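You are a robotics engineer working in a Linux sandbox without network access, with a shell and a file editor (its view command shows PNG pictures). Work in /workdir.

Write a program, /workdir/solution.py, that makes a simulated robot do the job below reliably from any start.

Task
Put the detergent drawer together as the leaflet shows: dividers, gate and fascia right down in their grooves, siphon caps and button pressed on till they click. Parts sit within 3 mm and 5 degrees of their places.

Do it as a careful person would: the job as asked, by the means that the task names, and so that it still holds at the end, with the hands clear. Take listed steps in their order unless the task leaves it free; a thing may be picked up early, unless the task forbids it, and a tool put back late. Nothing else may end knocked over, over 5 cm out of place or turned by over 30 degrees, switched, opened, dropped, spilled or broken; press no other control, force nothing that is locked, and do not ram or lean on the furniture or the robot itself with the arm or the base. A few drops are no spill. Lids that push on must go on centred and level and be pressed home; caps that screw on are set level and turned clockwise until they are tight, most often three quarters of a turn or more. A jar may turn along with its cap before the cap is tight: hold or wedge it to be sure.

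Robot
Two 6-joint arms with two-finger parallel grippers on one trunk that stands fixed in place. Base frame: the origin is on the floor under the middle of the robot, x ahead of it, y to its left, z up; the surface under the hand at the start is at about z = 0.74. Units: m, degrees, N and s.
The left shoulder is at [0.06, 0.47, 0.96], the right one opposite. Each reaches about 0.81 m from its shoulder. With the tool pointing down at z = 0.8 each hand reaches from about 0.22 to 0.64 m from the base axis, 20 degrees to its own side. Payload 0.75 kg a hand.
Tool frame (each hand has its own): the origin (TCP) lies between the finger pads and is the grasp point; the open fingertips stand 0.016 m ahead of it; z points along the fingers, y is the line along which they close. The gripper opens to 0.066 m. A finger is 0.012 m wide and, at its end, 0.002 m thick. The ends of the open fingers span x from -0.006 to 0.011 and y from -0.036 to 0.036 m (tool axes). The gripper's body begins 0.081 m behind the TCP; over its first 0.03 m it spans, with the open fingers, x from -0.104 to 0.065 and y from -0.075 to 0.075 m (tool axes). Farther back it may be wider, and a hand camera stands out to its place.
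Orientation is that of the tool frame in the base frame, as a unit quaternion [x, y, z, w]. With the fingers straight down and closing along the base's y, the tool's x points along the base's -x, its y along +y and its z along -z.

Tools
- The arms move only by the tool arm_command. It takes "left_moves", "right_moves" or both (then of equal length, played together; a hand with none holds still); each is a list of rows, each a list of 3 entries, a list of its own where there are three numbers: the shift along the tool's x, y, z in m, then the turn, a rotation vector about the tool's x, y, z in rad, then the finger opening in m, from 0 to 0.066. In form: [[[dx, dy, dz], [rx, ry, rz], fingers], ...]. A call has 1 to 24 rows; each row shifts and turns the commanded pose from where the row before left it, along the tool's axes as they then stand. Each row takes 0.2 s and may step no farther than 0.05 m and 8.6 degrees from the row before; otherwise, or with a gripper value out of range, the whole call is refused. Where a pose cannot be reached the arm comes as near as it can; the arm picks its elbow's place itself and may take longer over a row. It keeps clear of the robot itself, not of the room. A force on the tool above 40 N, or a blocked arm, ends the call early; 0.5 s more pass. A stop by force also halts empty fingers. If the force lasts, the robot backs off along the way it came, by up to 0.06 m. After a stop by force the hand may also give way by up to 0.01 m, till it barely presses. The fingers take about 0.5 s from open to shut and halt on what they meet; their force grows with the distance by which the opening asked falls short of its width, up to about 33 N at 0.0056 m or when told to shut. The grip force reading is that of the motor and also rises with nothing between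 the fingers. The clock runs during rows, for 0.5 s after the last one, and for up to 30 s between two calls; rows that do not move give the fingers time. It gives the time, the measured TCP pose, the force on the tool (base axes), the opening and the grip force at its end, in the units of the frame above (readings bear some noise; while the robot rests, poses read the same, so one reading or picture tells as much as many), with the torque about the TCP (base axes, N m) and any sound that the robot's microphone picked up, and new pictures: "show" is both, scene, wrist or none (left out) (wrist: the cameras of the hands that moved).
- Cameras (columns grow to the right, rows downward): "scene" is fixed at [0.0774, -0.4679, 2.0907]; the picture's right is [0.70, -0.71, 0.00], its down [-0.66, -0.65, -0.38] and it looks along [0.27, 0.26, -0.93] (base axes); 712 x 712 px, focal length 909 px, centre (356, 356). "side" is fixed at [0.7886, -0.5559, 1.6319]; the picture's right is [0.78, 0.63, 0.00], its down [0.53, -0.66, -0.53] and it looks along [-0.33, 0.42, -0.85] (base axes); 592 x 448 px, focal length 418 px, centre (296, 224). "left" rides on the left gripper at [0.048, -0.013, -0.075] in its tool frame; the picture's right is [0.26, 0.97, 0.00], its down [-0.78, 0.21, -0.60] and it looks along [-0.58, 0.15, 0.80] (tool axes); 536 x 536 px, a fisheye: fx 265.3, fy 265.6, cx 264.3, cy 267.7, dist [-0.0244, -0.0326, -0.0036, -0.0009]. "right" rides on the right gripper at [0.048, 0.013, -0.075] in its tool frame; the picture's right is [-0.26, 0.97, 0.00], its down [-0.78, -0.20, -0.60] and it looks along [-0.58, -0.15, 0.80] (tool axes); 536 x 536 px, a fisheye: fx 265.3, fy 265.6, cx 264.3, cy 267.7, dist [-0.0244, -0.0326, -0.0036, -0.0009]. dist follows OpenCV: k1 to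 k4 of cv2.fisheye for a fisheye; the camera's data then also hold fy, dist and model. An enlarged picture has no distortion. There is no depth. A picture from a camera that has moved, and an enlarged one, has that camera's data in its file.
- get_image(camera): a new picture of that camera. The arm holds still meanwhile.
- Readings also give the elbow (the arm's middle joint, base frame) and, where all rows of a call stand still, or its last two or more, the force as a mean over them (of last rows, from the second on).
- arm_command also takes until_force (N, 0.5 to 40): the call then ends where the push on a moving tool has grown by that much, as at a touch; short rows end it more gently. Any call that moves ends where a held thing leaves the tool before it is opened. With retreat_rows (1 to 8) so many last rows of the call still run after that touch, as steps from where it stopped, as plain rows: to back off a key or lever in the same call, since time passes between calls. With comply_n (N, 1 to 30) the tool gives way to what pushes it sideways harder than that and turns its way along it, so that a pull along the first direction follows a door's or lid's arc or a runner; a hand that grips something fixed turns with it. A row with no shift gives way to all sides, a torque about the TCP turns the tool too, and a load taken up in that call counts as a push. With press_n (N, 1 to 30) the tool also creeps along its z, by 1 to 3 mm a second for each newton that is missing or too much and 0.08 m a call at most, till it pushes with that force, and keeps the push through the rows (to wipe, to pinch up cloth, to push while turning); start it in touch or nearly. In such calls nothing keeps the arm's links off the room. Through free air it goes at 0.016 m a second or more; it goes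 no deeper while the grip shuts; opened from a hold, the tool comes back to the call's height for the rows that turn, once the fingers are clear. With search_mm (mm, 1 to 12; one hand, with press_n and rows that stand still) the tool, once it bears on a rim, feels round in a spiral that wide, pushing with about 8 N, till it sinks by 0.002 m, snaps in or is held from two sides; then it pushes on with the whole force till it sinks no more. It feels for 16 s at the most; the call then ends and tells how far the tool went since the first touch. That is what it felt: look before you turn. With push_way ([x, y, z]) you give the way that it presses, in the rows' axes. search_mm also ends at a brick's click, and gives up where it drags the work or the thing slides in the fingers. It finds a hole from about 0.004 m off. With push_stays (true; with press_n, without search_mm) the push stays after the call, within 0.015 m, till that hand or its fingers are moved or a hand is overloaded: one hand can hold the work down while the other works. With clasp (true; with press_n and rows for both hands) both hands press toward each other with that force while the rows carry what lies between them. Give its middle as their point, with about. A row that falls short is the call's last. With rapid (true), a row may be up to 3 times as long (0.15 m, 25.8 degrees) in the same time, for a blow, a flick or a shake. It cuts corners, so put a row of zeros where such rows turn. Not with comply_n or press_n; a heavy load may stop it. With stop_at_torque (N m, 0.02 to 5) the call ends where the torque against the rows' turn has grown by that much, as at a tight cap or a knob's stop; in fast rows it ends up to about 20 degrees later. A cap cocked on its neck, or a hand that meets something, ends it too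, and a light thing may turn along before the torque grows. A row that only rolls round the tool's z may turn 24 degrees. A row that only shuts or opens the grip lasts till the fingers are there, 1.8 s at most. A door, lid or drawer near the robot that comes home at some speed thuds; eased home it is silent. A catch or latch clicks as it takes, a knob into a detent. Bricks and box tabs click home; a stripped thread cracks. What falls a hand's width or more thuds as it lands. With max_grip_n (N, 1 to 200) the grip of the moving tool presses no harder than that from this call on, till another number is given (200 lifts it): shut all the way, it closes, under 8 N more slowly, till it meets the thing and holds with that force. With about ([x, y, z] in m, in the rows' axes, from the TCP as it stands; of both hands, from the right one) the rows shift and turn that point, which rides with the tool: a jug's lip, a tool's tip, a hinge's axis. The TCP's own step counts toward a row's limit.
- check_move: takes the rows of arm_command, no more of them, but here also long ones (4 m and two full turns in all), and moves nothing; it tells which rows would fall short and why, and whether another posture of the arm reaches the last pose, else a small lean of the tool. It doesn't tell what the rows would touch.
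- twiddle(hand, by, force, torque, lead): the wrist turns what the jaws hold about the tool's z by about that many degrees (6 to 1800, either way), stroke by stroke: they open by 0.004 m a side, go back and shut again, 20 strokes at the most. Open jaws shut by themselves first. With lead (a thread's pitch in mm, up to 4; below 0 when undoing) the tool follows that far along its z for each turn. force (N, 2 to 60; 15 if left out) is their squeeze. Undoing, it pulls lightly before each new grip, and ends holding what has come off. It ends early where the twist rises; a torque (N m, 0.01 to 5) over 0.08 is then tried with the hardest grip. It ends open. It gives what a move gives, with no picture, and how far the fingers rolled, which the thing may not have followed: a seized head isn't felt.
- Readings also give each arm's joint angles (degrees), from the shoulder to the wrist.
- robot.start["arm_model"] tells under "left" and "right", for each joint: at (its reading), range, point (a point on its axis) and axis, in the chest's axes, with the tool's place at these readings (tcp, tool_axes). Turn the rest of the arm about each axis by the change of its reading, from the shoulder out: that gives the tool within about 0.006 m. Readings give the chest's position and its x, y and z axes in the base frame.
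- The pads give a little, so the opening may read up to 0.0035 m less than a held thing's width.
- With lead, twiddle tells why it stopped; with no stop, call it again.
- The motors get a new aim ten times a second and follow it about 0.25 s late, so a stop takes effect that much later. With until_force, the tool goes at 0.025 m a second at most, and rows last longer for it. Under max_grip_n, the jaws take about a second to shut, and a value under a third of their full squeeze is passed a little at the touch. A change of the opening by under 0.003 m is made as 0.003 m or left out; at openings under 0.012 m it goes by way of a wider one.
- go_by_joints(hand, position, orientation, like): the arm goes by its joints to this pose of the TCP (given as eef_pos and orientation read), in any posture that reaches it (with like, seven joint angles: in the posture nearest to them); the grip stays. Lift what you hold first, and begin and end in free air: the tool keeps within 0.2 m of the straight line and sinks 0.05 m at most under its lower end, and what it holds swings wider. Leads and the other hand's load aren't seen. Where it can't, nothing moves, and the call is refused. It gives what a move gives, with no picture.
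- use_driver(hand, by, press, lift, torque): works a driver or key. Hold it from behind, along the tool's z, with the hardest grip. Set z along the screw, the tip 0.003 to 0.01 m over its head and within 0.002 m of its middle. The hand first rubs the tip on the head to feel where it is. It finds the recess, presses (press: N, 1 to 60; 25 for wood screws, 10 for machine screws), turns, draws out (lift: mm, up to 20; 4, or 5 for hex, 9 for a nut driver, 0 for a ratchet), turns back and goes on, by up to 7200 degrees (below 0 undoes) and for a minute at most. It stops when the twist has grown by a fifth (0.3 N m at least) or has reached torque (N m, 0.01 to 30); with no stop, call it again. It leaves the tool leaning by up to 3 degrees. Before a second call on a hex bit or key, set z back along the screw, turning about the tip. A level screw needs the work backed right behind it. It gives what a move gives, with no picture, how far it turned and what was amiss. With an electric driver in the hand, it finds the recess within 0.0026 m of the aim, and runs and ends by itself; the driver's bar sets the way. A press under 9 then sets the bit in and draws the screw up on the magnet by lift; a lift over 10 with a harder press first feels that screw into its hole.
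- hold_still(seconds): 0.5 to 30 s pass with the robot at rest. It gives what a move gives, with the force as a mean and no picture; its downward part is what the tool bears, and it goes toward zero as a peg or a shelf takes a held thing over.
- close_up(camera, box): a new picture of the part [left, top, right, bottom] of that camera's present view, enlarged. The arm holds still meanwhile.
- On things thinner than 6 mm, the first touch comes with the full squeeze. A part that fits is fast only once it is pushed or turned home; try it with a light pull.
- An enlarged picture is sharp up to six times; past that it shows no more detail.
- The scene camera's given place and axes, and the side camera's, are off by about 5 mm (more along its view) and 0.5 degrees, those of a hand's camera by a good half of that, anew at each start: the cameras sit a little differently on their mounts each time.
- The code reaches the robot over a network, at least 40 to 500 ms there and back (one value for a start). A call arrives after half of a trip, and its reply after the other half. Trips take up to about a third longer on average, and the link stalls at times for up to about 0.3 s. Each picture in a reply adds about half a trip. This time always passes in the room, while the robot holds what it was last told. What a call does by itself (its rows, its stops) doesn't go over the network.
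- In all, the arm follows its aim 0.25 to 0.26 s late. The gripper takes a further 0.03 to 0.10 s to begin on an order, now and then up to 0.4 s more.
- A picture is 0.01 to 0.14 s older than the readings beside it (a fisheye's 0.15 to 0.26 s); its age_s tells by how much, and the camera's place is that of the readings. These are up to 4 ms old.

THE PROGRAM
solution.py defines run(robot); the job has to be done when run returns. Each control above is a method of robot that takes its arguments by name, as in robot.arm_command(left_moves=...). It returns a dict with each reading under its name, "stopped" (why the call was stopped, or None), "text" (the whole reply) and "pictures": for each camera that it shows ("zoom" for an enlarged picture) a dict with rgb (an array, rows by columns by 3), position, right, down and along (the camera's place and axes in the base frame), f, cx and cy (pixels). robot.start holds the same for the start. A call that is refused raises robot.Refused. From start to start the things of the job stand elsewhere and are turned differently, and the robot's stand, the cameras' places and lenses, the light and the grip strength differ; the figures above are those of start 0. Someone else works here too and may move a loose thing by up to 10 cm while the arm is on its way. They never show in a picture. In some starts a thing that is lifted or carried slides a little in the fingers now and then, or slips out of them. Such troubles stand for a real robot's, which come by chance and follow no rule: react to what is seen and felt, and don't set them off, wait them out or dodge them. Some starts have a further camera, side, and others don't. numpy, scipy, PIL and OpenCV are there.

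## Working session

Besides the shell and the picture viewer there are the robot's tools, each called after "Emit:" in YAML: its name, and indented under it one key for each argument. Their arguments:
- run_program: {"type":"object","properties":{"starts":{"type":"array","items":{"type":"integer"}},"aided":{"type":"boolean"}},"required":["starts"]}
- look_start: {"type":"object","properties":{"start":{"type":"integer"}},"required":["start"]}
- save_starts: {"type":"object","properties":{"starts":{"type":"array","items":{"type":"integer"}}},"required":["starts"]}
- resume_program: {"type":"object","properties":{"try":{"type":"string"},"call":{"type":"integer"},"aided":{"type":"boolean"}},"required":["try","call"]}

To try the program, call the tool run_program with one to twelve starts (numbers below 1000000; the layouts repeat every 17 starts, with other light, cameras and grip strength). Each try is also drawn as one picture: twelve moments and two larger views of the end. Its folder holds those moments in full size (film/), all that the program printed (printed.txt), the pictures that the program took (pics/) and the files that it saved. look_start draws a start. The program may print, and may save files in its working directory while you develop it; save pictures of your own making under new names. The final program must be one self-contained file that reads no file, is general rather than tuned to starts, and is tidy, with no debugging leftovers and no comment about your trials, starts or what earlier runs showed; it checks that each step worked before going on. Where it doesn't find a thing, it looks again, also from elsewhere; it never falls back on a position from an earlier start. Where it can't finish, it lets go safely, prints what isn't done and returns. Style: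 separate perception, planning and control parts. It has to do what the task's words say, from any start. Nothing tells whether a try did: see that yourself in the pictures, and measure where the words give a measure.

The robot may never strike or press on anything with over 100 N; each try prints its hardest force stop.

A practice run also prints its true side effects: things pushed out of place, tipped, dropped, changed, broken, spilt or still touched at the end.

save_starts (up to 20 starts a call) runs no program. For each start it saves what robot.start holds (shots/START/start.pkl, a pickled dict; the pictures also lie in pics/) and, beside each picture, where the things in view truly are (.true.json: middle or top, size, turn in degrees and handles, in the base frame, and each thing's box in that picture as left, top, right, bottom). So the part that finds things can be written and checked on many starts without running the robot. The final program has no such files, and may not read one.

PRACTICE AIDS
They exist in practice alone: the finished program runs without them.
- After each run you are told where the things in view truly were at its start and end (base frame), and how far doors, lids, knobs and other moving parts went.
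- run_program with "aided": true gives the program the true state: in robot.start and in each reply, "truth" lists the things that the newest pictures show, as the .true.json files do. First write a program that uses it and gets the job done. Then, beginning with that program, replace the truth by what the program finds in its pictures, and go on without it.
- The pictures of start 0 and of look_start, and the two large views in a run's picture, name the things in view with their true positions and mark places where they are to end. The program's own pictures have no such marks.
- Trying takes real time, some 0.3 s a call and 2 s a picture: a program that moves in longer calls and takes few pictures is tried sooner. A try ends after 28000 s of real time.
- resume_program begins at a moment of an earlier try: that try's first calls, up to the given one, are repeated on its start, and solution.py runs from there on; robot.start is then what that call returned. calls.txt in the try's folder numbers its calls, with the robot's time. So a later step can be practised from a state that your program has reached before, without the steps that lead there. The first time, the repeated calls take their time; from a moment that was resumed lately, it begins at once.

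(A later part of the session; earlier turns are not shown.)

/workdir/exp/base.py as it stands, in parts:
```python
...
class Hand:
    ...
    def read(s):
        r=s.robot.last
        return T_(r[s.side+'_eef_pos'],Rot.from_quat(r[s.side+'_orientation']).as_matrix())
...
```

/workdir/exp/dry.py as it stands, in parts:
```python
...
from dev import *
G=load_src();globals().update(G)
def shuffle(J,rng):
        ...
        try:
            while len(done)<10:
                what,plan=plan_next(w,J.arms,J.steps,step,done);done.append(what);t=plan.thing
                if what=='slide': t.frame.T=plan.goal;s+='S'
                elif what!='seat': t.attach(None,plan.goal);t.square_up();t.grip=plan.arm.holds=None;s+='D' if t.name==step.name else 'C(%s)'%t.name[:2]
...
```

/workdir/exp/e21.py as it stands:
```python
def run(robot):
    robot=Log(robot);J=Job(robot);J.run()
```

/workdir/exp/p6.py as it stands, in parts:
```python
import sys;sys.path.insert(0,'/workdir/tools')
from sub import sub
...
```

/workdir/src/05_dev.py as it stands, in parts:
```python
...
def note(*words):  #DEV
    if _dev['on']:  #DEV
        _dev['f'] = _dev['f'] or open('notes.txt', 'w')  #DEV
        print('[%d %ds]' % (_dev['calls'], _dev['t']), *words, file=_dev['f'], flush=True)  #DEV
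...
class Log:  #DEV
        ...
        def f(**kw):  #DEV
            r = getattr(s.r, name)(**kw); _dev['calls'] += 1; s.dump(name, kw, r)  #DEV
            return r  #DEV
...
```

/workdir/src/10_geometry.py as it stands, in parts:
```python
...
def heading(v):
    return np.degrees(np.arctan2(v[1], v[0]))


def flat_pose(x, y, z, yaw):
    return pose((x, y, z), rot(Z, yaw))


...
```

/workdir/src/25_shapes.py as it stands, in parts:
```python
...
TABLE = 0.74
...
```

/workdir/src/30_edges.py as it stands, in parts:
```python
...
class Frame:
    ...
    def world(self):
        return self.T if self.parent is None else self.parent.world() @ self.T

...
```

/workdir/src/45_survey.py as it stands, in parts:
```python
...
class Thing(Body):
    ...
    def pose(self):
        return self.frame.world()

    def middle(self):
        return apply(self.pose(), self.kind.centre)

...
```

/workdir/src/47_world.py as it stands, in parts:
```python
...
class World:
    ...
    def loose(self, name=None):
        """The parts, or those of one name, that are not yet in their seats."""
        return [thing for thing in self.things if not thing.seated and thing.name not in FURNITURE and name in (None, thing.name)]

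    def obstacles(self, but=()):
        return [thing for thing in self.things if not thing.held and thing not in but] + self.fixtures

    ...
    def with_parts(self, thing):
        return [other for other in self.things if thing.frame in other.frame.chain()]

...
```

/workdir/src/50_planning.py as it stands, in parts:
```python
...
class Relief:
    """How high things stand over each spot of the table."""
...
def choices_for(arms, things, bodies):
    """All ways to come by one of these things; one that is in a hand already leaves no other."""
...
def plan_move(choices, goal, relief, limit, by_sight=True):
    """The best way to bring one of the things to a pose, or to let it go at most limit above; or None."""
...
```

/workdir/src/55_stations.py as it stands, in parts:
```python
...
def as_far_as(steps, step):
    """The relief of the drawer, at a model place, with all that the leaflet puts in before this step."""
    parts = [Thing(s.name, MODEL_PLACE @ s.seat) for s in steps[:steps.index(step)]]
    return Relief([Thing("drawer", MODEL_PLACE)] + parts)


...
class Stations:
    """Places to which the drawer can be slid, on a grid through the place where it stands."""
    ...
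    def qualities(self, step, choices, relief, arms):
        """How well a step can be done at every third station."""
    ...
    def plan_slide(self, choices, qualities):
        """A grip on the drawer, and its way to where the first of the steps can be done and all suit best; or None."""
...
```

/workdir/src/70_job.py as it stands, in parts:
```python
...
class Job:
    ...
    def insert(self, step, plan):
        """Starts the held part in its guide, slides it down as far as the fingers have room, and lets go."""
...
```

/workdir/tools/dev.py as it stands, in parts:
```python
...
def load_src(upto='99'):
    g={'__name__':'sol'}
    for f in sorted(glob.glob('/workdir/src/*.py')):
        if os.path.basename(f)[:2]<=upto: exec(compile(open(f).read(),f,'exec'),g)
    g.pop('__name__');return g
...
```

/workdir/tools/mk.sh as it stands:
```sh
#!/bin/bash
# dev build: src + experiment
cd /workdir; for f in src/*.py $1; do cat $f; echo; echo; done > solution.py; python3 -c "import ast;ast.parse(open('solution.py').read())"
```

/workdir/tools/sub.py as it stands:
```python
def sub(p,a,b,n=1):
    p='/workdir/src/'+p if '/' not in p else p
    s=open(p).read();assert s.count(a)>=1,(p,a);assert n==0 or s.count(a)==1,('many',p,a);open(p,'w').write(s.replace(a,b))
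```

```bash
cd /workdir && cat src/55_stations.py
```

```text
MODEL_PLACE = flat_pose(0.4, 0, TABLE, 0)
POOR = -7.5


def flat_poses(xs, ys, yaws):
    """A grid of poses on the table."""
    poses = np.tile(np.array([flat_pose(0, 0, TABLE, yaw) for yaw in yaws]), (len(xs), len(ys), 1, 1, 1))
    poses[..., 0, 3], poses[..., 1, 3] = xs[:, None, None], ys[:, None]
    return poses


def footprint(corners):
    """Points, a centimetre apart, over the rectangle that these corners cover."""
    low, high = corners.min(0), corners.max(0)
    xs, ys = (np.linspace(a, b, int((b - a) / 0.01) + 2) for a, b in zip(low[:2], high[:2]))
    return np.array(box(xs, ys, (0,)))


def placed(poses, points):
    return np.swapaxes(poses[..., :3, :3] @ points.T + poses[..., :3, 3:], -1, -2)


def as_far_as(steps, step):
    """The relief of the drawer, at a model place, with all that the leaflet puts in before this step."""
    parts = [Thing(s.name, MODEL_PLACE @ s.seat) for s in steps[:steps.index(step)]]
    return Relief([Thing("drawer", MODEL_PLACE)] + parts)


def step_quality(step, choices, relief, arms, stations):
    """How well a step can be done with the drawer at each of these stations."""
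    best = np.full(len(stations), -np.inf)
    for choice in choices:
        quality = choice.quality + choice.leaving(MODEL_PLACE @ step.seat, relief, step.release)[0]
        quality = (quality + sight_quality(choice.arm, step.name, choice.grips)).ravel()
        rows = np.argsort(-quality)[:80]
        rows = rows[quality[rows] > -np.inf]
        if len(rows):
            tools = stations[:, None] @ choice.tools(step.seat).reshape(-1, 4, 4)[rows]
            best = np.maximum(best, (quality[rows] + reach_quality(choice.arm, tools)).max(1))
    if step.clicks:
        tops = placed(stations, apply(step.seat, KINDS[step.name].top[None]))[:, 0]
        best += np.max([pressing_tools(arm, tops, (0, 180))[1].max(1) for arm in arms], 0)
    return best


class Stations:
    """Places to which the drawer can be slid, on a grid through the place where it stands."""

    CELL, TURN = 0.015, 10

    def __init__(self, world):
        drawer = world.drawer
        (x, y), yaw = drawer.pose()[:2, 3], heading(drawer.pose()[:3, 0])
        steps = [np.arange(min(round((low - at) / self.CELL), -1), max(round((high - at) / self.CELL), 1) + 1)
                 for at, low, high in ((x, 0.29, 0.56), (y, -0.22, 0.16))]
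        steps.append(np.arange(-180, 180, self.TURN) // self.TURN)
        self.here = tuple(-axis[0] for axis in steps)
        self.axes = x + steps[0] * self.CELL, y + steps[1] * self.CELL, yaw + steps[2] * self.TURN
        self.poses = flat_poses(*self.axes)
        self.world = world
        self.relief = Relief(world.obstacles(but=world.with_parts(drawer)))
        outline = footprint(drawer.kind.corners)
        self.outline = outline[(np.abs(outline) > np.abs(outline).max(0) - 0.002)[:, :2].any(1)]
        self.crowding = self._crowding(self.poses, self.outline)

    def _crowding(self, poses, outline):
        """From 0 with room all round, over 1 close to something, to 100 in its way or off the table."""
        points = placed(poses, outline)
        low, near, wide = (self.relief.under(points, margin).max(-1) - TABLE for margin in (2, 9, 25))
        inside = (points[..., 0] - self.world.edge[0] - self.world.edge[1] * points[..., 1]).min(-1)
        return 100.0 * ((low > 0.002) | (inside < 0.005)) + (near > 0.002) + 2 * (wide > 0.03) + (inside < 0.03)

    def qualities(self, step, choices, relief, arms):
        """How well a step can be done at every third station."""
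        chosen = (self.crowding < 100) & (np.indices(self.crowding.shape).sum(0) % 3 == sum(self.here) % 3)
        chosen[self.here] = True
        quality = np.full(chosen.shape, -np.inf)
        quality[chosen] = step_quality(step, choices, relief, arms, self.poses[chosen])
        for part in self.world.loose(step.name):
            if not part.held:
                local = placed(np.linalg.inv(self.poses[chosen]), part.kind.skin[::8] @ part.pose()[:3, :3].T + part.pose()[:3, 3])
                distance = norm(np.maximum(np.abs(local[..., :2]) - self.outline[:, :2].max(0), 0), axis=-1).min(1)
                quality[chosen] -= 5 * (1 - ramp(distance, 0.01, 0.055)) ** 2
        if step.name == "fascia":
            crowding = self._crowding(self.poses[chosen], footprint(apply(step.seat, KINDS[step.name].corners)))
            quality[chosen] -= np.where(crowding < 100, crowding, np.inf)
        return quality

    def _tolls(self, choices):
        """For the best grips on the drawer: what it costs to be at each station with it."""
        ranked = sorted(((quality, choice, k) for choice in choices for k, quality in enumerate(choice.quality)),
                        key=lambda grip: -grip[0])[:60]
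        near = ndimage.binary_dilation(self.crowding < 100) | (np.abs(
            np.moveaxis(np.indices(self.crowding.shape), 0, -1) - self.here).max(-1) < 3)
        tolls = np.full((len(ranked),) + near.shape, np.inf, np.float32)
        for toll, (_, choice, k) in zip(tolls, ranked):
            toll[near] = 1 + 2 * self.crowding[near] - reach_quality(choice.arm, self.poses[near] @ choice.grips.poses[k])
        return ranked, tolls / 100

    def plan_slide(self, choices, qualities):
        """A grip on the drawer, and its way to where the first of the steps can be done and all suit best; or None."""
        if not choices:
            return None
        overall = 0.3 * self.crowding
        for rank, quality in enumerate(q for q in qualities if q.max() > -np.inf):
            overall = overall + (0.85 ** (rank - 1) if rank else 2) * np.clip(quality.max() - quality, 0.7, 5 if rank else 10)
        possible = qualities[0] > -np.inf
        ranked, tolls = self._tolls(choices)
        costs = np.full(tolls.shape, np.inf, np.float32)
        costs[(slice(None),) + self.here] = [-0.5 * quality for quality, _, _ in ranked]
        for _ in range(40):
            neighbours = ndimage.minimum_filter(costs, footprint=ndimage.generate_binary_structure(3, 1)[None], mode="nearest")
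            costs = np.minimum(costs, neighbours + tolls)
        cells = np.moveaxis(np.indices(possible.shape), 0, -1)
        ideal = cells.reshape(-1, 3)[np.argmin(np.where(possible, overall, np.inf))]
        total = costs + np.where(possible, overall, 1000 + self.crowding + np.abs(cells - ideal).sum(-1))
        grip, *cell = np.unravel_index(total.argmin(), total.shape)
        way = [tuple(cell)]
        while way[-1] != self.here:
            around = [tuple(np.clip(np.add(way[-1], move), 0, np.array(possible.shape) - 1)) for move in box(*[(-1, 0, 1)] * 3)]
            way.append(min(around, key=lambda cell: costs[grip][cell]))
        if len(way) == 1:
            return None
        marks = np.array([[axis[k] for axis, k in zip(self.axes, cell)] for cell in way[::-1]])
        marks[1:-1] = (marks[:-2] + 2 * marks[1:-1] + marks[2:]) / 4
        plan = Plan(-total.min(), ranked[grip][1], ranked[grip][2], self.poses[tuple(cell)])
        plan.way = [flat_pose(x, y, TABLE, yaw) for x, y, yaw in marks]
        return plan


def free_spots(world, relief, kind, rest):
    """Poses in which a thing rests so on a level spot, and how much room there is around each."""
    spots = flat_poses(np.arange(0.27, 0.6, 0.025), np.arange(-0.5, 0.5, 0.025), np.arange(0, 360, 22.5)).reshape(-1, 4, 4)
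    T = kind.resting(rest, 0, 0, 0)
    points = placed(spots, footprint(apply(T, kind.corners)))
    floor = ground(world.boards, spots[:, :3, 3])
    flat = (relief.under(points, 10).max(1) < floor + 0.002) & (relief.under(points, 1).min(1) > floor - 0.002)
    flat &= points[..., 0].min(1) > world.edge[0] + 0.04
    goals = spots[flat] @ T
    goals[:, 2, 3] += floor[flat] - TABLE
    quality = -sum(ramp(relief.under(points[flat], margin).max(1) - floor[flat], 0.003, 0.04) for margin in (20, 35, 55))
    for part in set(world.loose()) & set(relief.bodies):
        quality -= 2 * (1 - ramp(norm(points[flat] - part.middle(), axis=-1).min(1) - part.kind.radius, 0.03, 0.08))
    quality -= 2 * ramp(np.abs(goals[:, 1, 3]), 0.3, 0.5)
    rows = np.argsort(-quality + 0.3 * np.random.default_rng(0).random(len(quality)))[:1200]
    return goals[rows], quality[rows]


def plan_setting_down(arms, step, choices, step_relief, world):
    """A way to put a part down so that it can be taken to its seat from there; or None."""
    kind, grips = KINDS[step.name], GRIPS[step.name]
    thing = max(choices, key=lambda choice: choice.quality.max()).thing
    choices = [choice for choice in choices if choice.thing is thing]
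    others = world.obstacles(but=[thing])
    relief = Relief(others)
    onward = leaving_quality(MODEL_PLACE @ step.seat @ grips.poses, grips.widths, step_relief, step.release)[0]
    onward = np.tile(onward.reshape(kind.turns, -1).max(0), kind.turns)
    offers = []
    for rest in kind.steady:
        T = kind.resting(rest, 0, 0, 0)
        goals, quality = free_spots(world, relief, kind, rest)
        again = taking_quality(MODEL_PLACE @ T @ grips.poses, grips, Relief([]), Relief([Thing(step.name, MODEL_PLACE @ T)]))
        again += onward + sight_quality(arms[0], step.name, grips)
        rows = np.argsort(-again)[:60]
        quality += np.max([(again[rows] + reach_quality(arm, goals[:, None] @ grips.poses[rows])).max(1) for arm in arms], 0)
        there = np.full(len(goals), -np.inf)
        for choice in choices:
            first = (choice.quality + choice.leaving(MODEL_PLACE @ T, Relief([]), 0.002)[0]).ravel()
            rows = np.argsort(-first)[:60]
            tools = goals[:, None] @ choice.tools(np.eye(4)).reshape(-1, 4, 4)[rows]
            there = np.maximum(there, (first[rows] + reach_quality(choice.arm, tools)).max(1))
        offers += [offer for offer in zip(quality + there, goals) if offer[0] > -np.inf]
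    for _, goal in sorted(offers, key=lambda offer: -offer[0])[:40]:
        plan = plan_move(choices, goal, relief, 0.002, by_sight=False)
        if plan:
            there = Thing(step.name, plan.goal)
            if any(np.isfinite(choice.leaving(MODEL_PLACE @ step.seat, step_relief, step.release)[0][:, choice.grips.seats]).any()
                   for choice in choices_for(arms, [there], others + [there])):
                return plan
    return None


def plan_clearing(world, arms, steps, step):
    """A way to put aside another part that keeps the gripper from this step's part; or None."""
    def ease(but):
        return max((choice.quality.max() for choice in choices_for(arms, wanted, world.obstacles(but))), default=-100)

    wanted = world.loose(step.name)
    near = [part for part in world.loose() if part not in wanted and not part.held
            and any(norm(part.middle() - thing.middle()) < part.kind.radius + thing.kind.radius + 0.08 for thing in wanted)]
    for part in sorted(near, key=lambda part: -ease([part])):
        choices = choices_for(arms, [part], world.obstacles())
        if choices and ease([part]) > ease([]) + 1 or ease(near) > ease([]) + 50:
            later = next(later for later in steps if later.name == part.name and not later.done)
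            plan = choices and plan_setting_down(arms, later, choices, as_far_as(steps, later), world)
            if plan:
                return plan
    return None


def plan_next(world, arms, steps, step, done_before):
    """What to do next for a step, and the plan: "seat" its part, "slide" the drawer, "set down" or "clear" a part."""
    def want(step):
        anywhere = world.obstacles(but=world.with_parts(world.drawer))
        return step, choices_for(arms, world.loose(step.name), anywhere), as_far_as(steps, step), arms

    choices, step_relief = choices_for(arms, world.loose(step.name), world.obstacles()), as_far_as(steps, step)
    plan = plan_move(choices, world.drawer.pose() @ step.seat, Relief(world.obstacles()), step.release)
    stations = Stations(world)
    quality = stations.qualities(*want(step))
    if not plan:
        quality[stations.here] = -np.inf
    note("next", step.name, plan and round(plan.quality, 1), quality[stations.here].round(1), "best", quality.max().round(1))  #DEV
    if quality.max() < POOR and "clear" not in done_before:
        detour = plan_clearing(world, arms, steps, step)
        if detour:
            return "clear", detour
    if quality.max() < POOR and choices and "set down" not in done_before:
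        detour = plan_setting_down(arms, step, choices, step_relief, world)
        if detour and detour.quality > quality.max() + 1.5:
            return "set down", detour
    if quality[stations.here] < quality.max() - 2.5 and not (plan and "slide" in done_before):
        qualities = [quality] + [stations.qualities(*want(later)) for later in steps[steps.index(step) + 1:]]
        slide = stations.plan_slide(choices_for(arms, [world.drawer], world.obstacles()), qualities)
        if slide:
            return "slide", slide
    if plan:
        return "seat", plan
    detour = choices and plan_setting_down(arms, step, choices, step_relief, world) or plan_clearing(world, arms, steps, step)
    if not detour:
        raise Trouble("there is no way to get the %s to its place" % step.name)
    return "set down", detour


def plan_again(world, plan, step):
    """The plan brought up to date with what was seen since; None if it has lost much of its worth."""
    relief = Relief(world.obstacles(but=[plan.thing]))
    choices = choices_for([plan.arm], [plan.thing], world.obstacles())
    if step:
        fresh = plan_move(choices, world.drawer.pose() @ step.seat, relief, step.release)
    else:
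        fresh = plan_move(choices, plan.goal, relief, 0.002, by_sight=False)
    return fresh if fresh and fresh.quality > plan.quality - 3 else None


def plan_putting_away(world, arm):
    """The best free spot on which to lay down what an arm holds."""
    kind, relief = arm.holds.kind, Relief(world.obstacles())
    choices = choices_for([arm], [arm.holds], [])
    for limit, rest in itertools.product((0.002, 0.02), kind.rests):
        for goal in free_spots(world, relief, kind, rest)[0][:200]:
            plan = plan_move(choices, goal, relief, limit, by_sight=False)
            if plan:
                return plan
    raise Trouble("there is no room to lay down the %s" % arm.holds.name)


def plan_end_views(arm, cap):
    """Tool poses, the best first, from which the hand's camera faces an end of a lying cap."""
    axis, start = cap.pose()[:3, 2], arm.tool()
    eye = arm.camera.frame.world()[:3, 3] - cap.middle()
    offers = []
    for offset in (0.08, -0.08, 0.11, -0.11, 0.14, -0.14):
        shift = (offset * unit(axis * (1, 1, 0)) - eye) * (1, 1, 0)
        sight = eye + shift - np.sign(offset) * 0.02 * axis
        facing, ahead = np.sign(offset) * unit(sight) @ axis, -unit(sight) @ arm.camera.frame.world()[:3, 2]
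        tool = shifted(start, shift)
        quality = min(facing, 0.55) + 0.3 * min(ahead, 0.8) - norm(shift) / 3 + 0.04 * reach_quality(arm, tool[None])[0]
        if facing > 0.4 and quality > -np.inf:
            offers.append((quality, tool))
    return [tool for _, tool in sorted(offers, key=lambda offer: -offer[0])]


def plan_search(world, arms):
    """Arms and tool poses from which a hand's camera looks down on the boards and on the table between them."""
    spots = [board.middle() for board in world.boards]
    spots += [np.array([x, y, TABLE]) for x in (0.3, 0.5) for y in (-0.4, -0.2, 0, 0.2, 0.4)]
    turns = np.array([pose(rotation=rot(Z, yaw) @ DOWN @ rot(Y, tilt)) for yaw in range(0, 360, 30) for tilt in (0, 15)])
    for spot in spots:
        offers = []
        for arm in arms:
            tools = turns.copy()
            tools[:, :3, 3] = spot - turns[:, :3, :3] @ apply(arm.camera.nominal, (0, -0.05, 0.25))
            offers += [(quality, arm, tool) for quality, tool in zip(reach_quality(arm, tools), tools)
                       if quality > -np.inf and not arm.holds]
        if offers:
            yield max(offers, key=lambda offer: offer[0])[1:]


class Entry:
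    """A held part's way into its guide; poses and shifts of the part are in the drawer's frame."""

    def __init__(self, step, plan, drawer):
        self.step, self.arm, self.thing, self.drawer = step, plan.arm, plan.thing, drawer
        self.goal = inverse(drawer.pose()) @ plan.goal
        self.sight = (self.goal @ inverse(self.thing.frame.T) @ self.arm.camera.frame.T)[:3, 3] - self.goal[:3, 3]
        self.approach = max(step.approaches, key=lambda approach: approach.low @ self.sight)
        self.feet = np.array([self.approach.low, -self.approach.low]) @ self.goal[:3, :3]
        self.hedge(0, 0)

    def hedge(self, along, across):
        """Moves the aim along and across the camera's line of sight, by so many times the play."""
        x, y = unit(self.sight[:2])
        shift = self.approach.play * (along * x - across * y, along * y + across * x)
        self.mouth = self.approach.start(shifted(self.goal, np.r_[shift, self.step.entry]))

    def way(self):
        return self.drawer.pose()[:3, :3] @ self.approach.way

    def tool_for(self, T):
        return self.drawer.pose() @ T @ inverse(self.thing.frame.T)

    def tool_before(self, distance):
        return self.tool_for(shifted(self.mouth, -distance * self.approach.way))

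    def tool_aloft(self):
        return shifted(self.tool_before(0.009), 0.024 * Z)

    def feet_from(self, T):
        return apply(inverse(self.drawer.pose()) @ self.thing.pose(), self.feet) - apply(T, self.feet)

    def off_line(self):
        """How far the feet, going on as they are, would miss their marks, in shares of the play."""
        misses, way = self.feet_from(self.mouth), self.approach.way
        return np.abs((misses - misses[:, 2:] / way[2] * way)[:, :2] / self.approach.play).max()

    def depths(self):
        return self.step.entry - self.feet_from(self.goal)[:, 2]

    def depth(self):
        return self.depths().min()

    def tips_over(self):
        """Whether the high corner hangs while the low one goes on, so that the part turns between the pads."""
        return np.subtract(*self.depths()) > np.ptp(apply(self.mouth, self.feet)[:, 2]) + 0.0015

    def in_guide(self):
        return np.abs(self.feet_from(self.goal)[:, :2]).max() < (0.007 if self.step.clicks else 0.0035)

    def region(self):
        guide = apply(self.drawer.pose() @ self.goal, self.thing.kind.corners)
        return np.vstack([self.thing.corners(), guide, cube(guide.mean(0), 0.04)])

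    def detail(self):
        """What to enlarge besides: a small part, or the end of the fascia that enters first."""
        foot = apply(self.drawer.pose() @ self.mouth, self.feet[0])
        if self.step.clicks:
            return np.vstack([self.thing.corners(), cube(foot, 0.006)])
        if self.step.name == "fascia":
            return cube(foot + 0.02 * Z, 0.025)
```

```bash
cd /workdir && cat src/50_planning.py
```

```text
# ======================================================================================
# Planning
# ======================================================================================

class Relief:
    """How high things stand over each spot of the table."""

    LOW, SHAPE = np.array([-0.1, -0.9]), (1100, 1700)

    def __init__(self, bodies):
        self.bodies, self.height = bodies, np.full(self.SHAPE, TABLE, np.float32)
        for body in bodies:
            for solid in body.solids:
                self._add(solid, body.frame.world())
        self._grown = {}

    def _add(self, solid, T):
        corners = (apply(T, solid.corners)[:, :2] - self.LOW) / MM
        low = np.clip(np.floor(corners.min(0)), 0, self.SHAPE).astype(int)
        high = np.clip(np.ceil(corners.max(0)) + 1, 0, self.SHAPE).astype(int)
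        spots = np.moveaxis(np.mgrid[low[0]:high[0], low[1]:high[1]], 0, -1) * MM + self.LOW
        normals = solid.normals @ T[:3, :3].T
        room = solid.offsets + normals @ T[:3, 3] - spots @ normals[:, :2].T
        slope = np.where(np.abs(normals[:, 2]) < 1e-6, 1e-6, normals[:, 2])
        top, bottom = (room / slope)[..., slope > 0].min(-1), (room / slope)[..., slope < 0].max(-1)
        patch = self.height[low[0]:high[0], low[1]:high[1]]
        patch[:] = np.where(top >= bottom, np.maximum(patch, top), patch)

    def under(self, points, margin):
        """The greatest height within so many millimetres of each point."""
        if margin not in self._grown:
            disc = cv2.getStructuringElement(cv2.MORPH_ELLIPSE, (2 * margin + 1,) * 2)
            self._grown[margin] = cv2.dilate(self.height, disc)
        cells = np.clip(np.rint((points[..., :2] - self.LOW) / MM).astype(int), 0, np.array(self.SHAPE) - 1)
        return self._grown[margin][cells[..., 0], cells[..., 1]]

    def overlap(self, poses, points, margin):
        """For each pose, how far these points of it must rise to be clear."""
        placed = points @ np.swapaxes(poses[:, :3, :3], 1, 2) + poses[:, None, :3, 3]
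        return (self.under(placed, margin) - placed[..., 2]).max(1)

    def rise(self, tools, openings, margin):
        """For each tool pose, how far the gripper must rise to be clear, by a margin in millimetres."""
        gaps = np.broadcast_to(openings, len(tools))[:, None, None] / 2 * FINGER_SIDES[:, None] * Y
        return np.maximum(self.overlap(tools, FINGER_POINTS + gaps, margin), self.hand_rise(tools, margin))

    def hand_rise(self, tools, margin):
        """The same for the gripper's body alone, which is less surely placed than its fingers."""
        return self.overlap(tools, HAND_POINTS, 7 + min(3 * margin, 13)) + (1 + min(2 * margin, 15)) * MM


MARGINS = (1, 2, 4)
LEAST_SLACK = 4.5
ROOM_TO_LEAVE = 0.010


def lean(tools):
    return np.degrees(np.arccos(np.clip(-tools[..., 2, 2], -1, 1)))


def trunk_clearance(arm, tools):
    """How far the hand stays from the bar in front of the trunk and from its arm's own foot."""
    x, y, z = np.moveaxis(tools[:, :3, :3] @ HAND_CORNERS.T + tools[:, :3, 3:], 1, 0)
    radius = np.hypot(x - arm.kinematics.shoulder[0], y - arm.kinematics.shoulder[1])
    return np.minimum(np.maximum(x - 0.185, z - 0.85), np.maximum(radius - 0.11, z - 0.95)).min(1)


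def reach_quality(arm, tools):
    """From 0 for poses that the arm takes with ease, down to -inf for those out of its reach.

    Poses at which something has gone wrong before count as harder.
    """
    poses = tools.reshape(-1, 4, 4)
    quality = np.full(len(poses), -np.inf)
    slack = arm.kinematics.slack(arm.calibration.rough_joints_for(poses))
    rows = np.flatnonzero(slack > LEAST_SLACK)
    poses = poses[rows]
    clearance = trunk_clearance(arm, poses)
    poses[:, 2, 3] += 0.05
    slack = np.minimum(slack[rows], arm.kinematics.slack(arm.calibration.rough_joints_for(poses)))
    strain = 3 * ((1 - ramp(slack, 8, 22)) ** 2 + 1 - ramp(slack, LEAST_SLACK, 8) + (1 - ramp(clearance, 0, 0.03)) ** 2)
    for snag in arm.snags:
        alike = (poses[:, :3, :3] * snag[:3, :3]).sum((1, 2)) > 1 + 2 * np.cos(np.radians(12))
        strain += 1.5 * (alike & (norm(poses[:, :3, 3] - snag[:3, 3], axis=1) < 0.05))
    quality[rows] = np.where((slack > LEAST_SLACK) & (clearance > 0), -strain, -np.inf)
    return quality.reshape(tools.shape[:-2]) - (lean(tools) / 50) ** 2


def level_enough(tools, most=62):
    return (lean(tools) < most) & (np.abs(tools[..., 2, 1]) < 0.62)


def taking_quality(tools, grips, around, with_it):
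    """How freely the gripper gets to these grips; around is the relief without the thing."""
    quality = np.full(len(tools), -np.inf)
    rows = np.flatnonzero(level_enough(tools))
    for margin in MARGINS:
        if len(rows):
            wide = grips.widths[rows] + grips.rooms[rows]
            rise = np.maximum(with_it.rise(tools[rows], wide, margin), around.rise(tools[rows], grips.widths[rows], margin))
            rows = rows[rise < 0.0007]
            quality[rows] = -2.0 / margin
    return quality - grips.penalties - 4 * np.abs(tools[:, 2, 1])


def leaving_quality(tools, widths, around, limit, most_lean=62):
    """How freely the gripper can let go at these poses or at most limit above them, and how far above."""
    quality, height = np.full(len(tools), -np.inf), np.zeros(len(tools))
    rows = np.flatnonzero(level_enough(tools, most_lean))
    for margin in MARGINS:
        if len(rows):
            rise = np.max([around.rise(tools[rows], widths[rows] + room, margin) for room in (0, ROOM_TO_LEAVE)], 0)
            rows, rise = rows[rise < limit], np.maximum(rise[rise < limit], 0)
            value = -2.0 / margin - 1.5 * rise / limit
            better = value > quality[rows]
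            quality[rows[better]], height[rows[better]] = value[better], rise[better]
    return quality, height


def sight_quality(arm, name, grips):
    """How well the hand's camera sees the foot of a thing held so; the fascia hides its channels from the front."""
    kind = KINDS[name]
    foot = kind.corners[kind.corners[:, 2] < kind.corners[:, 2].min() + 0.007]
    points = (foot - grips.poses[:, None, :3, 3]) @ grips.poses[:, :3, :3]
    eye, axis = arm.camera.nominal[:3, 3], arm.camera.nominal[:3, 2]
    rays = unit(points - eye)
    ahead = np.cross(rays, FINGERTIP + 0.005 * X - eye)[..., 1] < 0
    angle = np.where(ahead, np.degrees(np.arccos(rays @ axis)), 90).min(1)
    hidden = (name == "fascia") * (placed(grips.poses, eye[None])[:, 0, 0] < -0.006)
    return np.where(grips.seats, -4 * ramp(angle, 35, 60) - 6 * hidden, -np.inf)


class Choice:
    """The grips with which an arm can take a thing, or the one with which it holds it."""

    def __init__(self, arm, thing, grips, quality):
        self.arm, self.thing, self.grips, self.quality = arm, thing, grips, quality

    def tools(self, goal):
        """The tool's poses for each of the thing's turns at the goal (rows) and each grip."""
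        return (goal @ self.thing.kind.twins)[:, None] @ self.grips.poses

    def leaving(self, goal, relief, limit):
        tools = self.tools(goal)
        widths = np.tile(self.grips.widths, len(tools))
        found = leaving_quality(tools.reshape(-1, 4, 4), widths, relief, limit, 78 if self.thing.held else 62)
        return [values.reshape(tools.shape[:2]) for values in found]


def choices_for(arms, things, bodies):
    """All ways to come by one of these things; one that is in a hand already leaves no other."""
    for arm in arms:
        if arm.holds in things:
            grip = gather([(inverse(arm.holds.frame.T), arm.width + 0.001, 0.0, 0.0, arm.holds.may_seat)])
            return [Choice(arm, arm.holds, grip, np.zeros(1))]
    found, with_it = [], Relief(bodies)
    for thing in things:
        grips = GRIPS[thing.name]
        tools = thing.pose() @ grips.poses
        free = taking_quality(tools, grips, Relief([body for body in bodies if body is not thing]), with_it)
        for arm in arms:
            quality = (free + reach_quality(arm, tools)).reshape(thing.kind.turns, -1)
            usable = np.flatnonzero(quality.max(0) > -np.inf)
            rows = quality.argmax(0)[usable] * quality.shape[1] + usable
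            if len(rows) and (not arm.holds or arm.holds.name == thing.name):
                found.append(Choice(arm, thing, grips[rows], quality.ravel()[rows]))
    return found


class Plan:
    """Which arm takes a thing with which grip, and where the thing is to go."""

    def __init__(self, quality, choice, index, goal):
        self.quality, self.arm, self.thing, self.goal = quality, choice.arm, choice.thing, goal
        self.grip, self.width, self.room, _, self.seats = choice.grips[index].columns


def plan_move(choices, goal, relief, limit, by_sight=True):
    """The best way to bring one of the things to a pose, or to let it go at most limit above; or None."""
    best = None
    for choice in choices:
        quality = choice.quality + choice.leaving(goal, relief, limit)[0] + reach_quality(choice.arm, choice.tools(goal))
        if by_sight:
            quality += sight_quality(choice.arm, choice.thing.name, choice.grips)
        twin, index = np.unravel_index(quality.argmax(), quality.shape)
        if quality.max() > (best.quality if best else -np.inf):
            best = Plan(quality.max(), choice, index, goal @ choice.thing.kind.twins[twin])
    return best


def pressing_tools(arm, tops, yaws):
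    """Poses that put the shut fingertips on these points, leaning away from the shoulder, and their quality."""
    outward = unit((tops - arm.kinematics.shoulder) * (1, 1, 0))
    tilts = np.radians([0, 6, 12, 18, 25, 35])
    leans = Rotation.from_rotvec((np.cross(outward, Z)[:, None] * tilts[:, None]).reshape(-1, 3)).as_matrix()
    turns = (leans[:, None] @ np.array([rot(Z, yaw) @ DOWN for yaw in yaws])).reshape(len(tops), -1, 3, 3)
    tools = np.tile(np.eye(4), turns.shape[:2] + (1, 1))
    tools[..., :3, :3], tools[..., :3, 3] = turns, tops[:, None] - turns @ FINGERTIP
    return tools, reach_quality(arm, tools) - (lean(tools) / 12) ** 2


def plan_press(arms, thing, relief):
    """The arm and the tool's pose that best press on a thing's top; on a plate the fingertips lie across it."""
    best, top = (-np.inf, None, None), apply(thing.pose(), thing.kind.top)
    across = thing.pose()[:3, 1] * (thing.name not in ("cap", "button"))
    for arm in arms:
        tools, quality = (a[0] for a in pressing_tools(arm, top[None] + 0.003 * Z, ALL_ROUND))
        quality -= 300 * np.maximum(relief.rise(tools, 0, 3), 0) + np.abs(tools[:, 2, 1])
        quality -= 0.1 * np.abs(arm.kinematics.solve(tools) - arm.q).sum(1)
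        quality += 2 * np.abs(tools[:, :3, 0] @ across)
        if quality.max() > best[0]:
            best = quality.max(), arm, tools[quality.argmax()]
    if not best[1]:
        raise Trouble("the %s is out of reach" % thing.name)
    return best[1:]


def plan_way(arm, goal, relief):
    """Joint postures that take the tool, and what it holds, up, across and down to a pose."""
    def postures(a, b):
        count = int(np.abs((b - a) / np.radians([6, 5, 6, 7, 7, 7.5])).max()) + 1
        return [a + (b - a) * (k + 1) / count for k in range(count)]

    def upright(a, b):
        count = int(abs(b[2, 3] - a[2, 3]) / 0.02) + 1
        return [arm.calibration.joints_for(between(a, b, (k + 1) / count)) for k in range(count)]

    start, best = arm.tool(), (-np.inf, None)
    lowest = min(start[2, 3], goal[2, 3])
    for height in np.arange(lowest, max(TABLE + 0.3, lowest + 0.01), 0.02):
        first, last = (shifted(T, Z * max(height - T[2, 3], 0)) for T in (start, goal))
        across = postures(arm.calibration.joints_for(first), arm.calibration.joints_for(last))
        tools = np.array([first] + [arm.calibration.true_pose(q) for q in across])
        tools = np.array([between(a, b, share) for a, b in zip(tools, tools[1:]) for share in (0, 0.5)] + [last])
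        rise = relief.rise(tools, arm.opening, 14)
        if arm.holds:
            rise = np.maximum(rise, relief.overlap(tools @ arm.holds.frame.T, arm.holds.kind.skin, 14))
        way = upright(start, first) * int(height > start[2, 3]) + across + upright(last, goal) * int(height > goal[2, 3])
        best = max(best, (-rise.max() - 10 * (not arm.can_follow(way)), way), key=lambda offer: offer[0])
        if best[0] > 0.025:
            break
    return best[1]
```

```bash
cd /workdir && cat > exp/dry2.py <<'EOF'
import re
s=open('/workdir/exp/dry.py').read()
s=s.replace("G=load_src();globals().update(G)","G=load_src();G['note']=lambda *a:print('   ',*a);globals().update(G)\nfor f in G.values():\n    if hasattr(f,'__globals__') and 'KINDS' in f.__globals__: f.__globals__['note']=G['note']")
s=s.replace("if what=='slide': t.frame.T=plan.goal;s+='S'","if what=='slide': t.frame.T=plan.goal;s+='S';print('      ->',plan.goal[:2,3],round(heading(plan.goal[:3,0])),[(x.name[:3],x.middle()[:2].round(2).tolist()) for x in w.loose(step.name)])")
s=s.replace("while len(done)<10","while len(done)<4")
exec(s)
EOF
python3 exp/dry2.py 036_start50 2>&1 | tail -30
```

```text
    next long divider -1.0 -1.0 best -1.0
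    next short divider -7.1 -7.1 best -1.5
      -> [ 0.39 -0.13] 38 [('sho', [0.5, 0.04]), ('sho', [0.51, 0.1])]
    next short divider -3.0 -3.0 best -1.5
    next short divider -2.7 -2.7 best -2.4
    next gate -5.5 -5.5 best -1.7
      -> [ 0.33 -0.14] -92 [('gat', [0.4, 0.08])]
    next gate -4.1 -4.1 best -1.7
    next cap None -inf best -4.8
      -> [ 0.38 -0.16] -112 [('cap', [0.34, -0.44]), ('cap', [0.31, -0.32])]
    next cap None -inf best -4.8
      -> [ 0.35 -0.14] -102 [('cap', [0.34, -0.44]), ('cap', [0.31, -0.32])]
    next cap None -inf best -4.8
      -> [ 0.38 -0.16] -112 [('cap', [0.34, -0.44]), ('cap', [0.31, -0.32])]
    next cap None -inf best -4.8
      -> [ 0.35 -0.14] -102 [('cap', [0.34, -0.44]), ('cap', [0.31, -0.32])]
036_start50 lo:1 sh:S3 sh:3 ga:S4 ca:SSSS FAIL LOOP 44
```

```bash
cd /workdir && cat > exp/p7.py <<'EOF'
import sys;sys.path.insert(0,'/workdir/tools')
from sub import sub
sub('55_stations.py','''        plan.way = [flat_pose(x, y, TABLE, yaw) for x, y, yaw in marks]
        return plan
''','''        plan.way, plan.cell = [flat_pose(x, y, TABLE, yaw) for x, y, yaw in marks], tuple(cell)
        return plan
''')
sub('55_stations.py','''def plan_next(world, arms, steps, step, done_before):
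    """What to do next for a step, and the plan: "seat" its part, "slide" the drawer, "set down" or "clear" a part."""
    def want(step):
        anywhere = world.obstacles(but=world.with_parts(world.drawer))
        return step, choices_for(arms, world.loose(step.name), anywhere), as_far_as(steps, step), arms

    choices, step_relief = choices_for(arms, world.loose(step.name), world.obstacles()), as_far_as(steps, step)
    plan = plan_move(choices, world.drawer.pose() @ step.seat, Relief(world.obstacles()), step.release)
    stations = Stations(world)
''','''def plan_seating(world, arms, step, station):
    """The best way to take a step's part to its seat, were the drawer at this station; or None."""
    drawer = world.drawer
    here, drawer.frame.T = drawer.frame.T, station
    try:
        choices = choices_for(arms, world.loose(step.name), world.obstacles())
        return plan_move(choices, station @ step.seat, Relief(world.obstacles()), step.release)
    finally:
        drawer.frame.T = here


def plan_sliding(world, arms, step, stations, qualities):
    """A way to slide the drawer to a station that keeps its promise when all around it is counted in; or None."""
    choices, quality, cells = choices_for(arms, [world.drawer], world.obstacles()), qualities[0], np.indices(qualities[0].shape)
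    for _ in range(12):
        slide = stations.plan_slide(choices, qualities)
        if not slide or quality[slide.cell] == -np.inf:
            return slide
        there = plan_seating(world, arms, step, slide.goal)
        worth = there.quality if there else -np.inf
        note("  station", slide.goal[:2, 3], round(heading(slide.goal[:3, 0])), quality[slide.cell].round(1), round(worth, 1))  #DEV
        if worth > quality[slide.cell] - 2:
            return slide
        near = (np.abs(np.moveaxis(cells, 0, -1) - slide.cell) <= (3, 3, 2)).all(-1)
        near[stations.here] = False
        quality[near] = np.minimum(quality[near], worth)
        if not quality[stations.here] < quality.max() - 2.5:
            break
    return None


def plan_next(world, arms, steps, step, done_before):
    """What to do next for a step, and the plan: "seat" its part, "slide" the drawer, "set down" or "clear" a part."""
    def want(step):
        anywhere = world.obstacles(but=world.with_parts(world.drawer))
        return step, choices_for(arms, world.loose(step.name), anywhere), as_far_as(steps, step), arms

    choices, step_relief = choices_for(arms, world.loose(step.name), world.obstacles()), as_far_as(steps, step)
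    plan, stations = plan_seating(world, arms, step, world.drawer.pose()), Stations(world)
''')
sub('55_stations.py','''        slide = stations.plan_slide(choices_for(arms, [world.drawer], world.obstacles()), qualities)
        if slide:
            return "slide", slide
''','''        slide = plan_sliding(world, arms, step, stations, qualities)
        if slide:
            return "slide", slide
''')
EOF
python3 exp/p7.py; python3 exp/dry2.py 036_start50 2>&1 | tail -40
```

```text
    next long divider -1.0 -1.0 best -1.0
    next short divider -7.1 -7.1 best -1.5
      station [ 0.39 -0.13] 38 -3.0 -3.0
      -> [ 0.39 -0.13] 38 [('sho', [0.5, 0.04]), ('sho', [0.51, 0.1])]
    next short divider -3.0 -3.0 best -1.5
    next short divider -2.7 -2.7 best -2.4
    next gate -5.5 -5.5 best -1.7
      station [ 0.33 -0.14] -92 -4.1 -4.1
      -> [ 0.33 -0.14] -92 [('gat', [0.4, 0.08])]
    next gate -4.1 -4.1 best -1.7
    next cap None -inf best -4.8
      station [ 0.38 -0.16] -112 -5.3 -inf
      station [ 0.44 -0.16] -122 -5.3 -8.9
      station [ 0.48 -0.19] -162 -4.9 -4.9
      -> [ 0.48 -0.19] -162 [('cap', [0.34, -0.44]), ('cap', [0.31, -0.32])]
    next cap -4.9 -4.9 best -4.8
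    next cap None -inf best -inf
    next cap -3.3 -3.3 best -3.3
    next cover -2.2 -2.2 best -2.0
    next button -8.5 -8.3 best -7.6
    next button -3.9 -3.9 best -2.7
    next fascia None -inf best -1.4
      station [ 0.44 -0.13] -22 -2.0 -2.0
      -> [ 0.44 -0.13] -22 [('fas', [0.46, 0.21])]
    next fascia -2.0 -2.0 best -1.4
036_start50 lo:1 sh:S3 sh:3 ga:S4 ca:S5 ca:D3 co:2 bu:D4 fa:S2 66
```

```bash
cd /workdir; export OMP_NUM_THREADS=1 OPENBLAS_NUM_THREADS=1; (python3 exp/dry.py 036_start34 035_start1 036_start36 036_start37 035_start4 036_start39 036_start40 034_start7 036_start42 > exp/dry_a.txt 2>&1 &) ; python3 exp/dry.py 034_start9 035_start10 035_start11 035_start12 035_start13 035_start14 036_start49 035_start16 > exp/dry_b.txt 2>&1; sleep 20; cat exp/dry_a.txt exp/dry_b.txt
```

```text
036_start34 lo:1 sh:S2 sh:S3 ga:2 ca:3 ca:4 co:2 bu:S7 fa:2 44
035_start1 lo:2 sh:2 sh:2 ga:S1 ca:4 ca:4 co:2 bu:D4 fa:2 35
036_start36 lo:1 sh:S2 sh:S3 ga:2 ca:3 ca:D7 co:2 bu:7 fa:S3 56
036_start37 lo:1 sh:S2 sh:5 ga:5 ca:4 ca:S4 co:2 bu:4 fa:S2 42
035_start4 lo:1 sh:S2 sh:1 ga:1 ca:3 ca:D4 co:2 bu:DS5 fa:2 53
036_start39 lo:2 sh:S2 sh:6 ga:4 ca:S5 ca:4 co:2 bu:D3 fa:DS2 57
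036_start40 lo:1 sh:4 sh:C(fa)3 ga:1 ca:3 ca:5 co:2 bu:D3 fa:S1 36
034_start7 lo:2 sh:1 sh:2 ga:2 ca:3 ca:S4 co:2 bu:S6 fa:2 38
036_start42 lo:1 sh:2 sh:S1 ga:1 ca:5 ca:D4 co:2 bu:3 fa:1 38
034_start9 lo:1 sh:1 sh:3 ga:3 ca:DS4 ca:D7 co:2 bu:6 fa:1 57
035_start10 lo:3 sh:3 sh:S3 ga:1 ca:2 ca:4 co:2 bu:5 fa:1 34
035_start11 lo:2 sh:S2 sh:S3 ga:2 ca:4 ca:6 co:2 bu:3 fa:S2 44
035_start12 lo:1 sh:S2 sh:1 ga:1 ca:4 ca:D4 co:2 bu:DS4 fa:2 51
035_start13 lo:1 sh:S1 sh:2 ga:1 ca:DS6 ca:D4 co:2 bu:DS3 fa:1 71
035_start14 lo:2 sh:S2 sh:8 ga:4 ca:1 ca:S5 co:2 bu:D3 fa:DS2 58
036_start49 lo:1 sh:S1 sh:2 ga:3 ca:DS4 ca:D5 co:2 bu:S4 fa:3 70
035_start16 lo:1 sh:S1 sh:2 ga:2 ca:6 ca:DS7 co:3 bu:1 fa:S2 52
```

```bash
cd /workdir && rm -rf runs/030_* runs/031_* runs/032_* runs/033_*; df -h . | tail -1; tools/mk.sh exp/e21.py
```

```text
/dev/vda        252G  6.7G   75G   9% /
```

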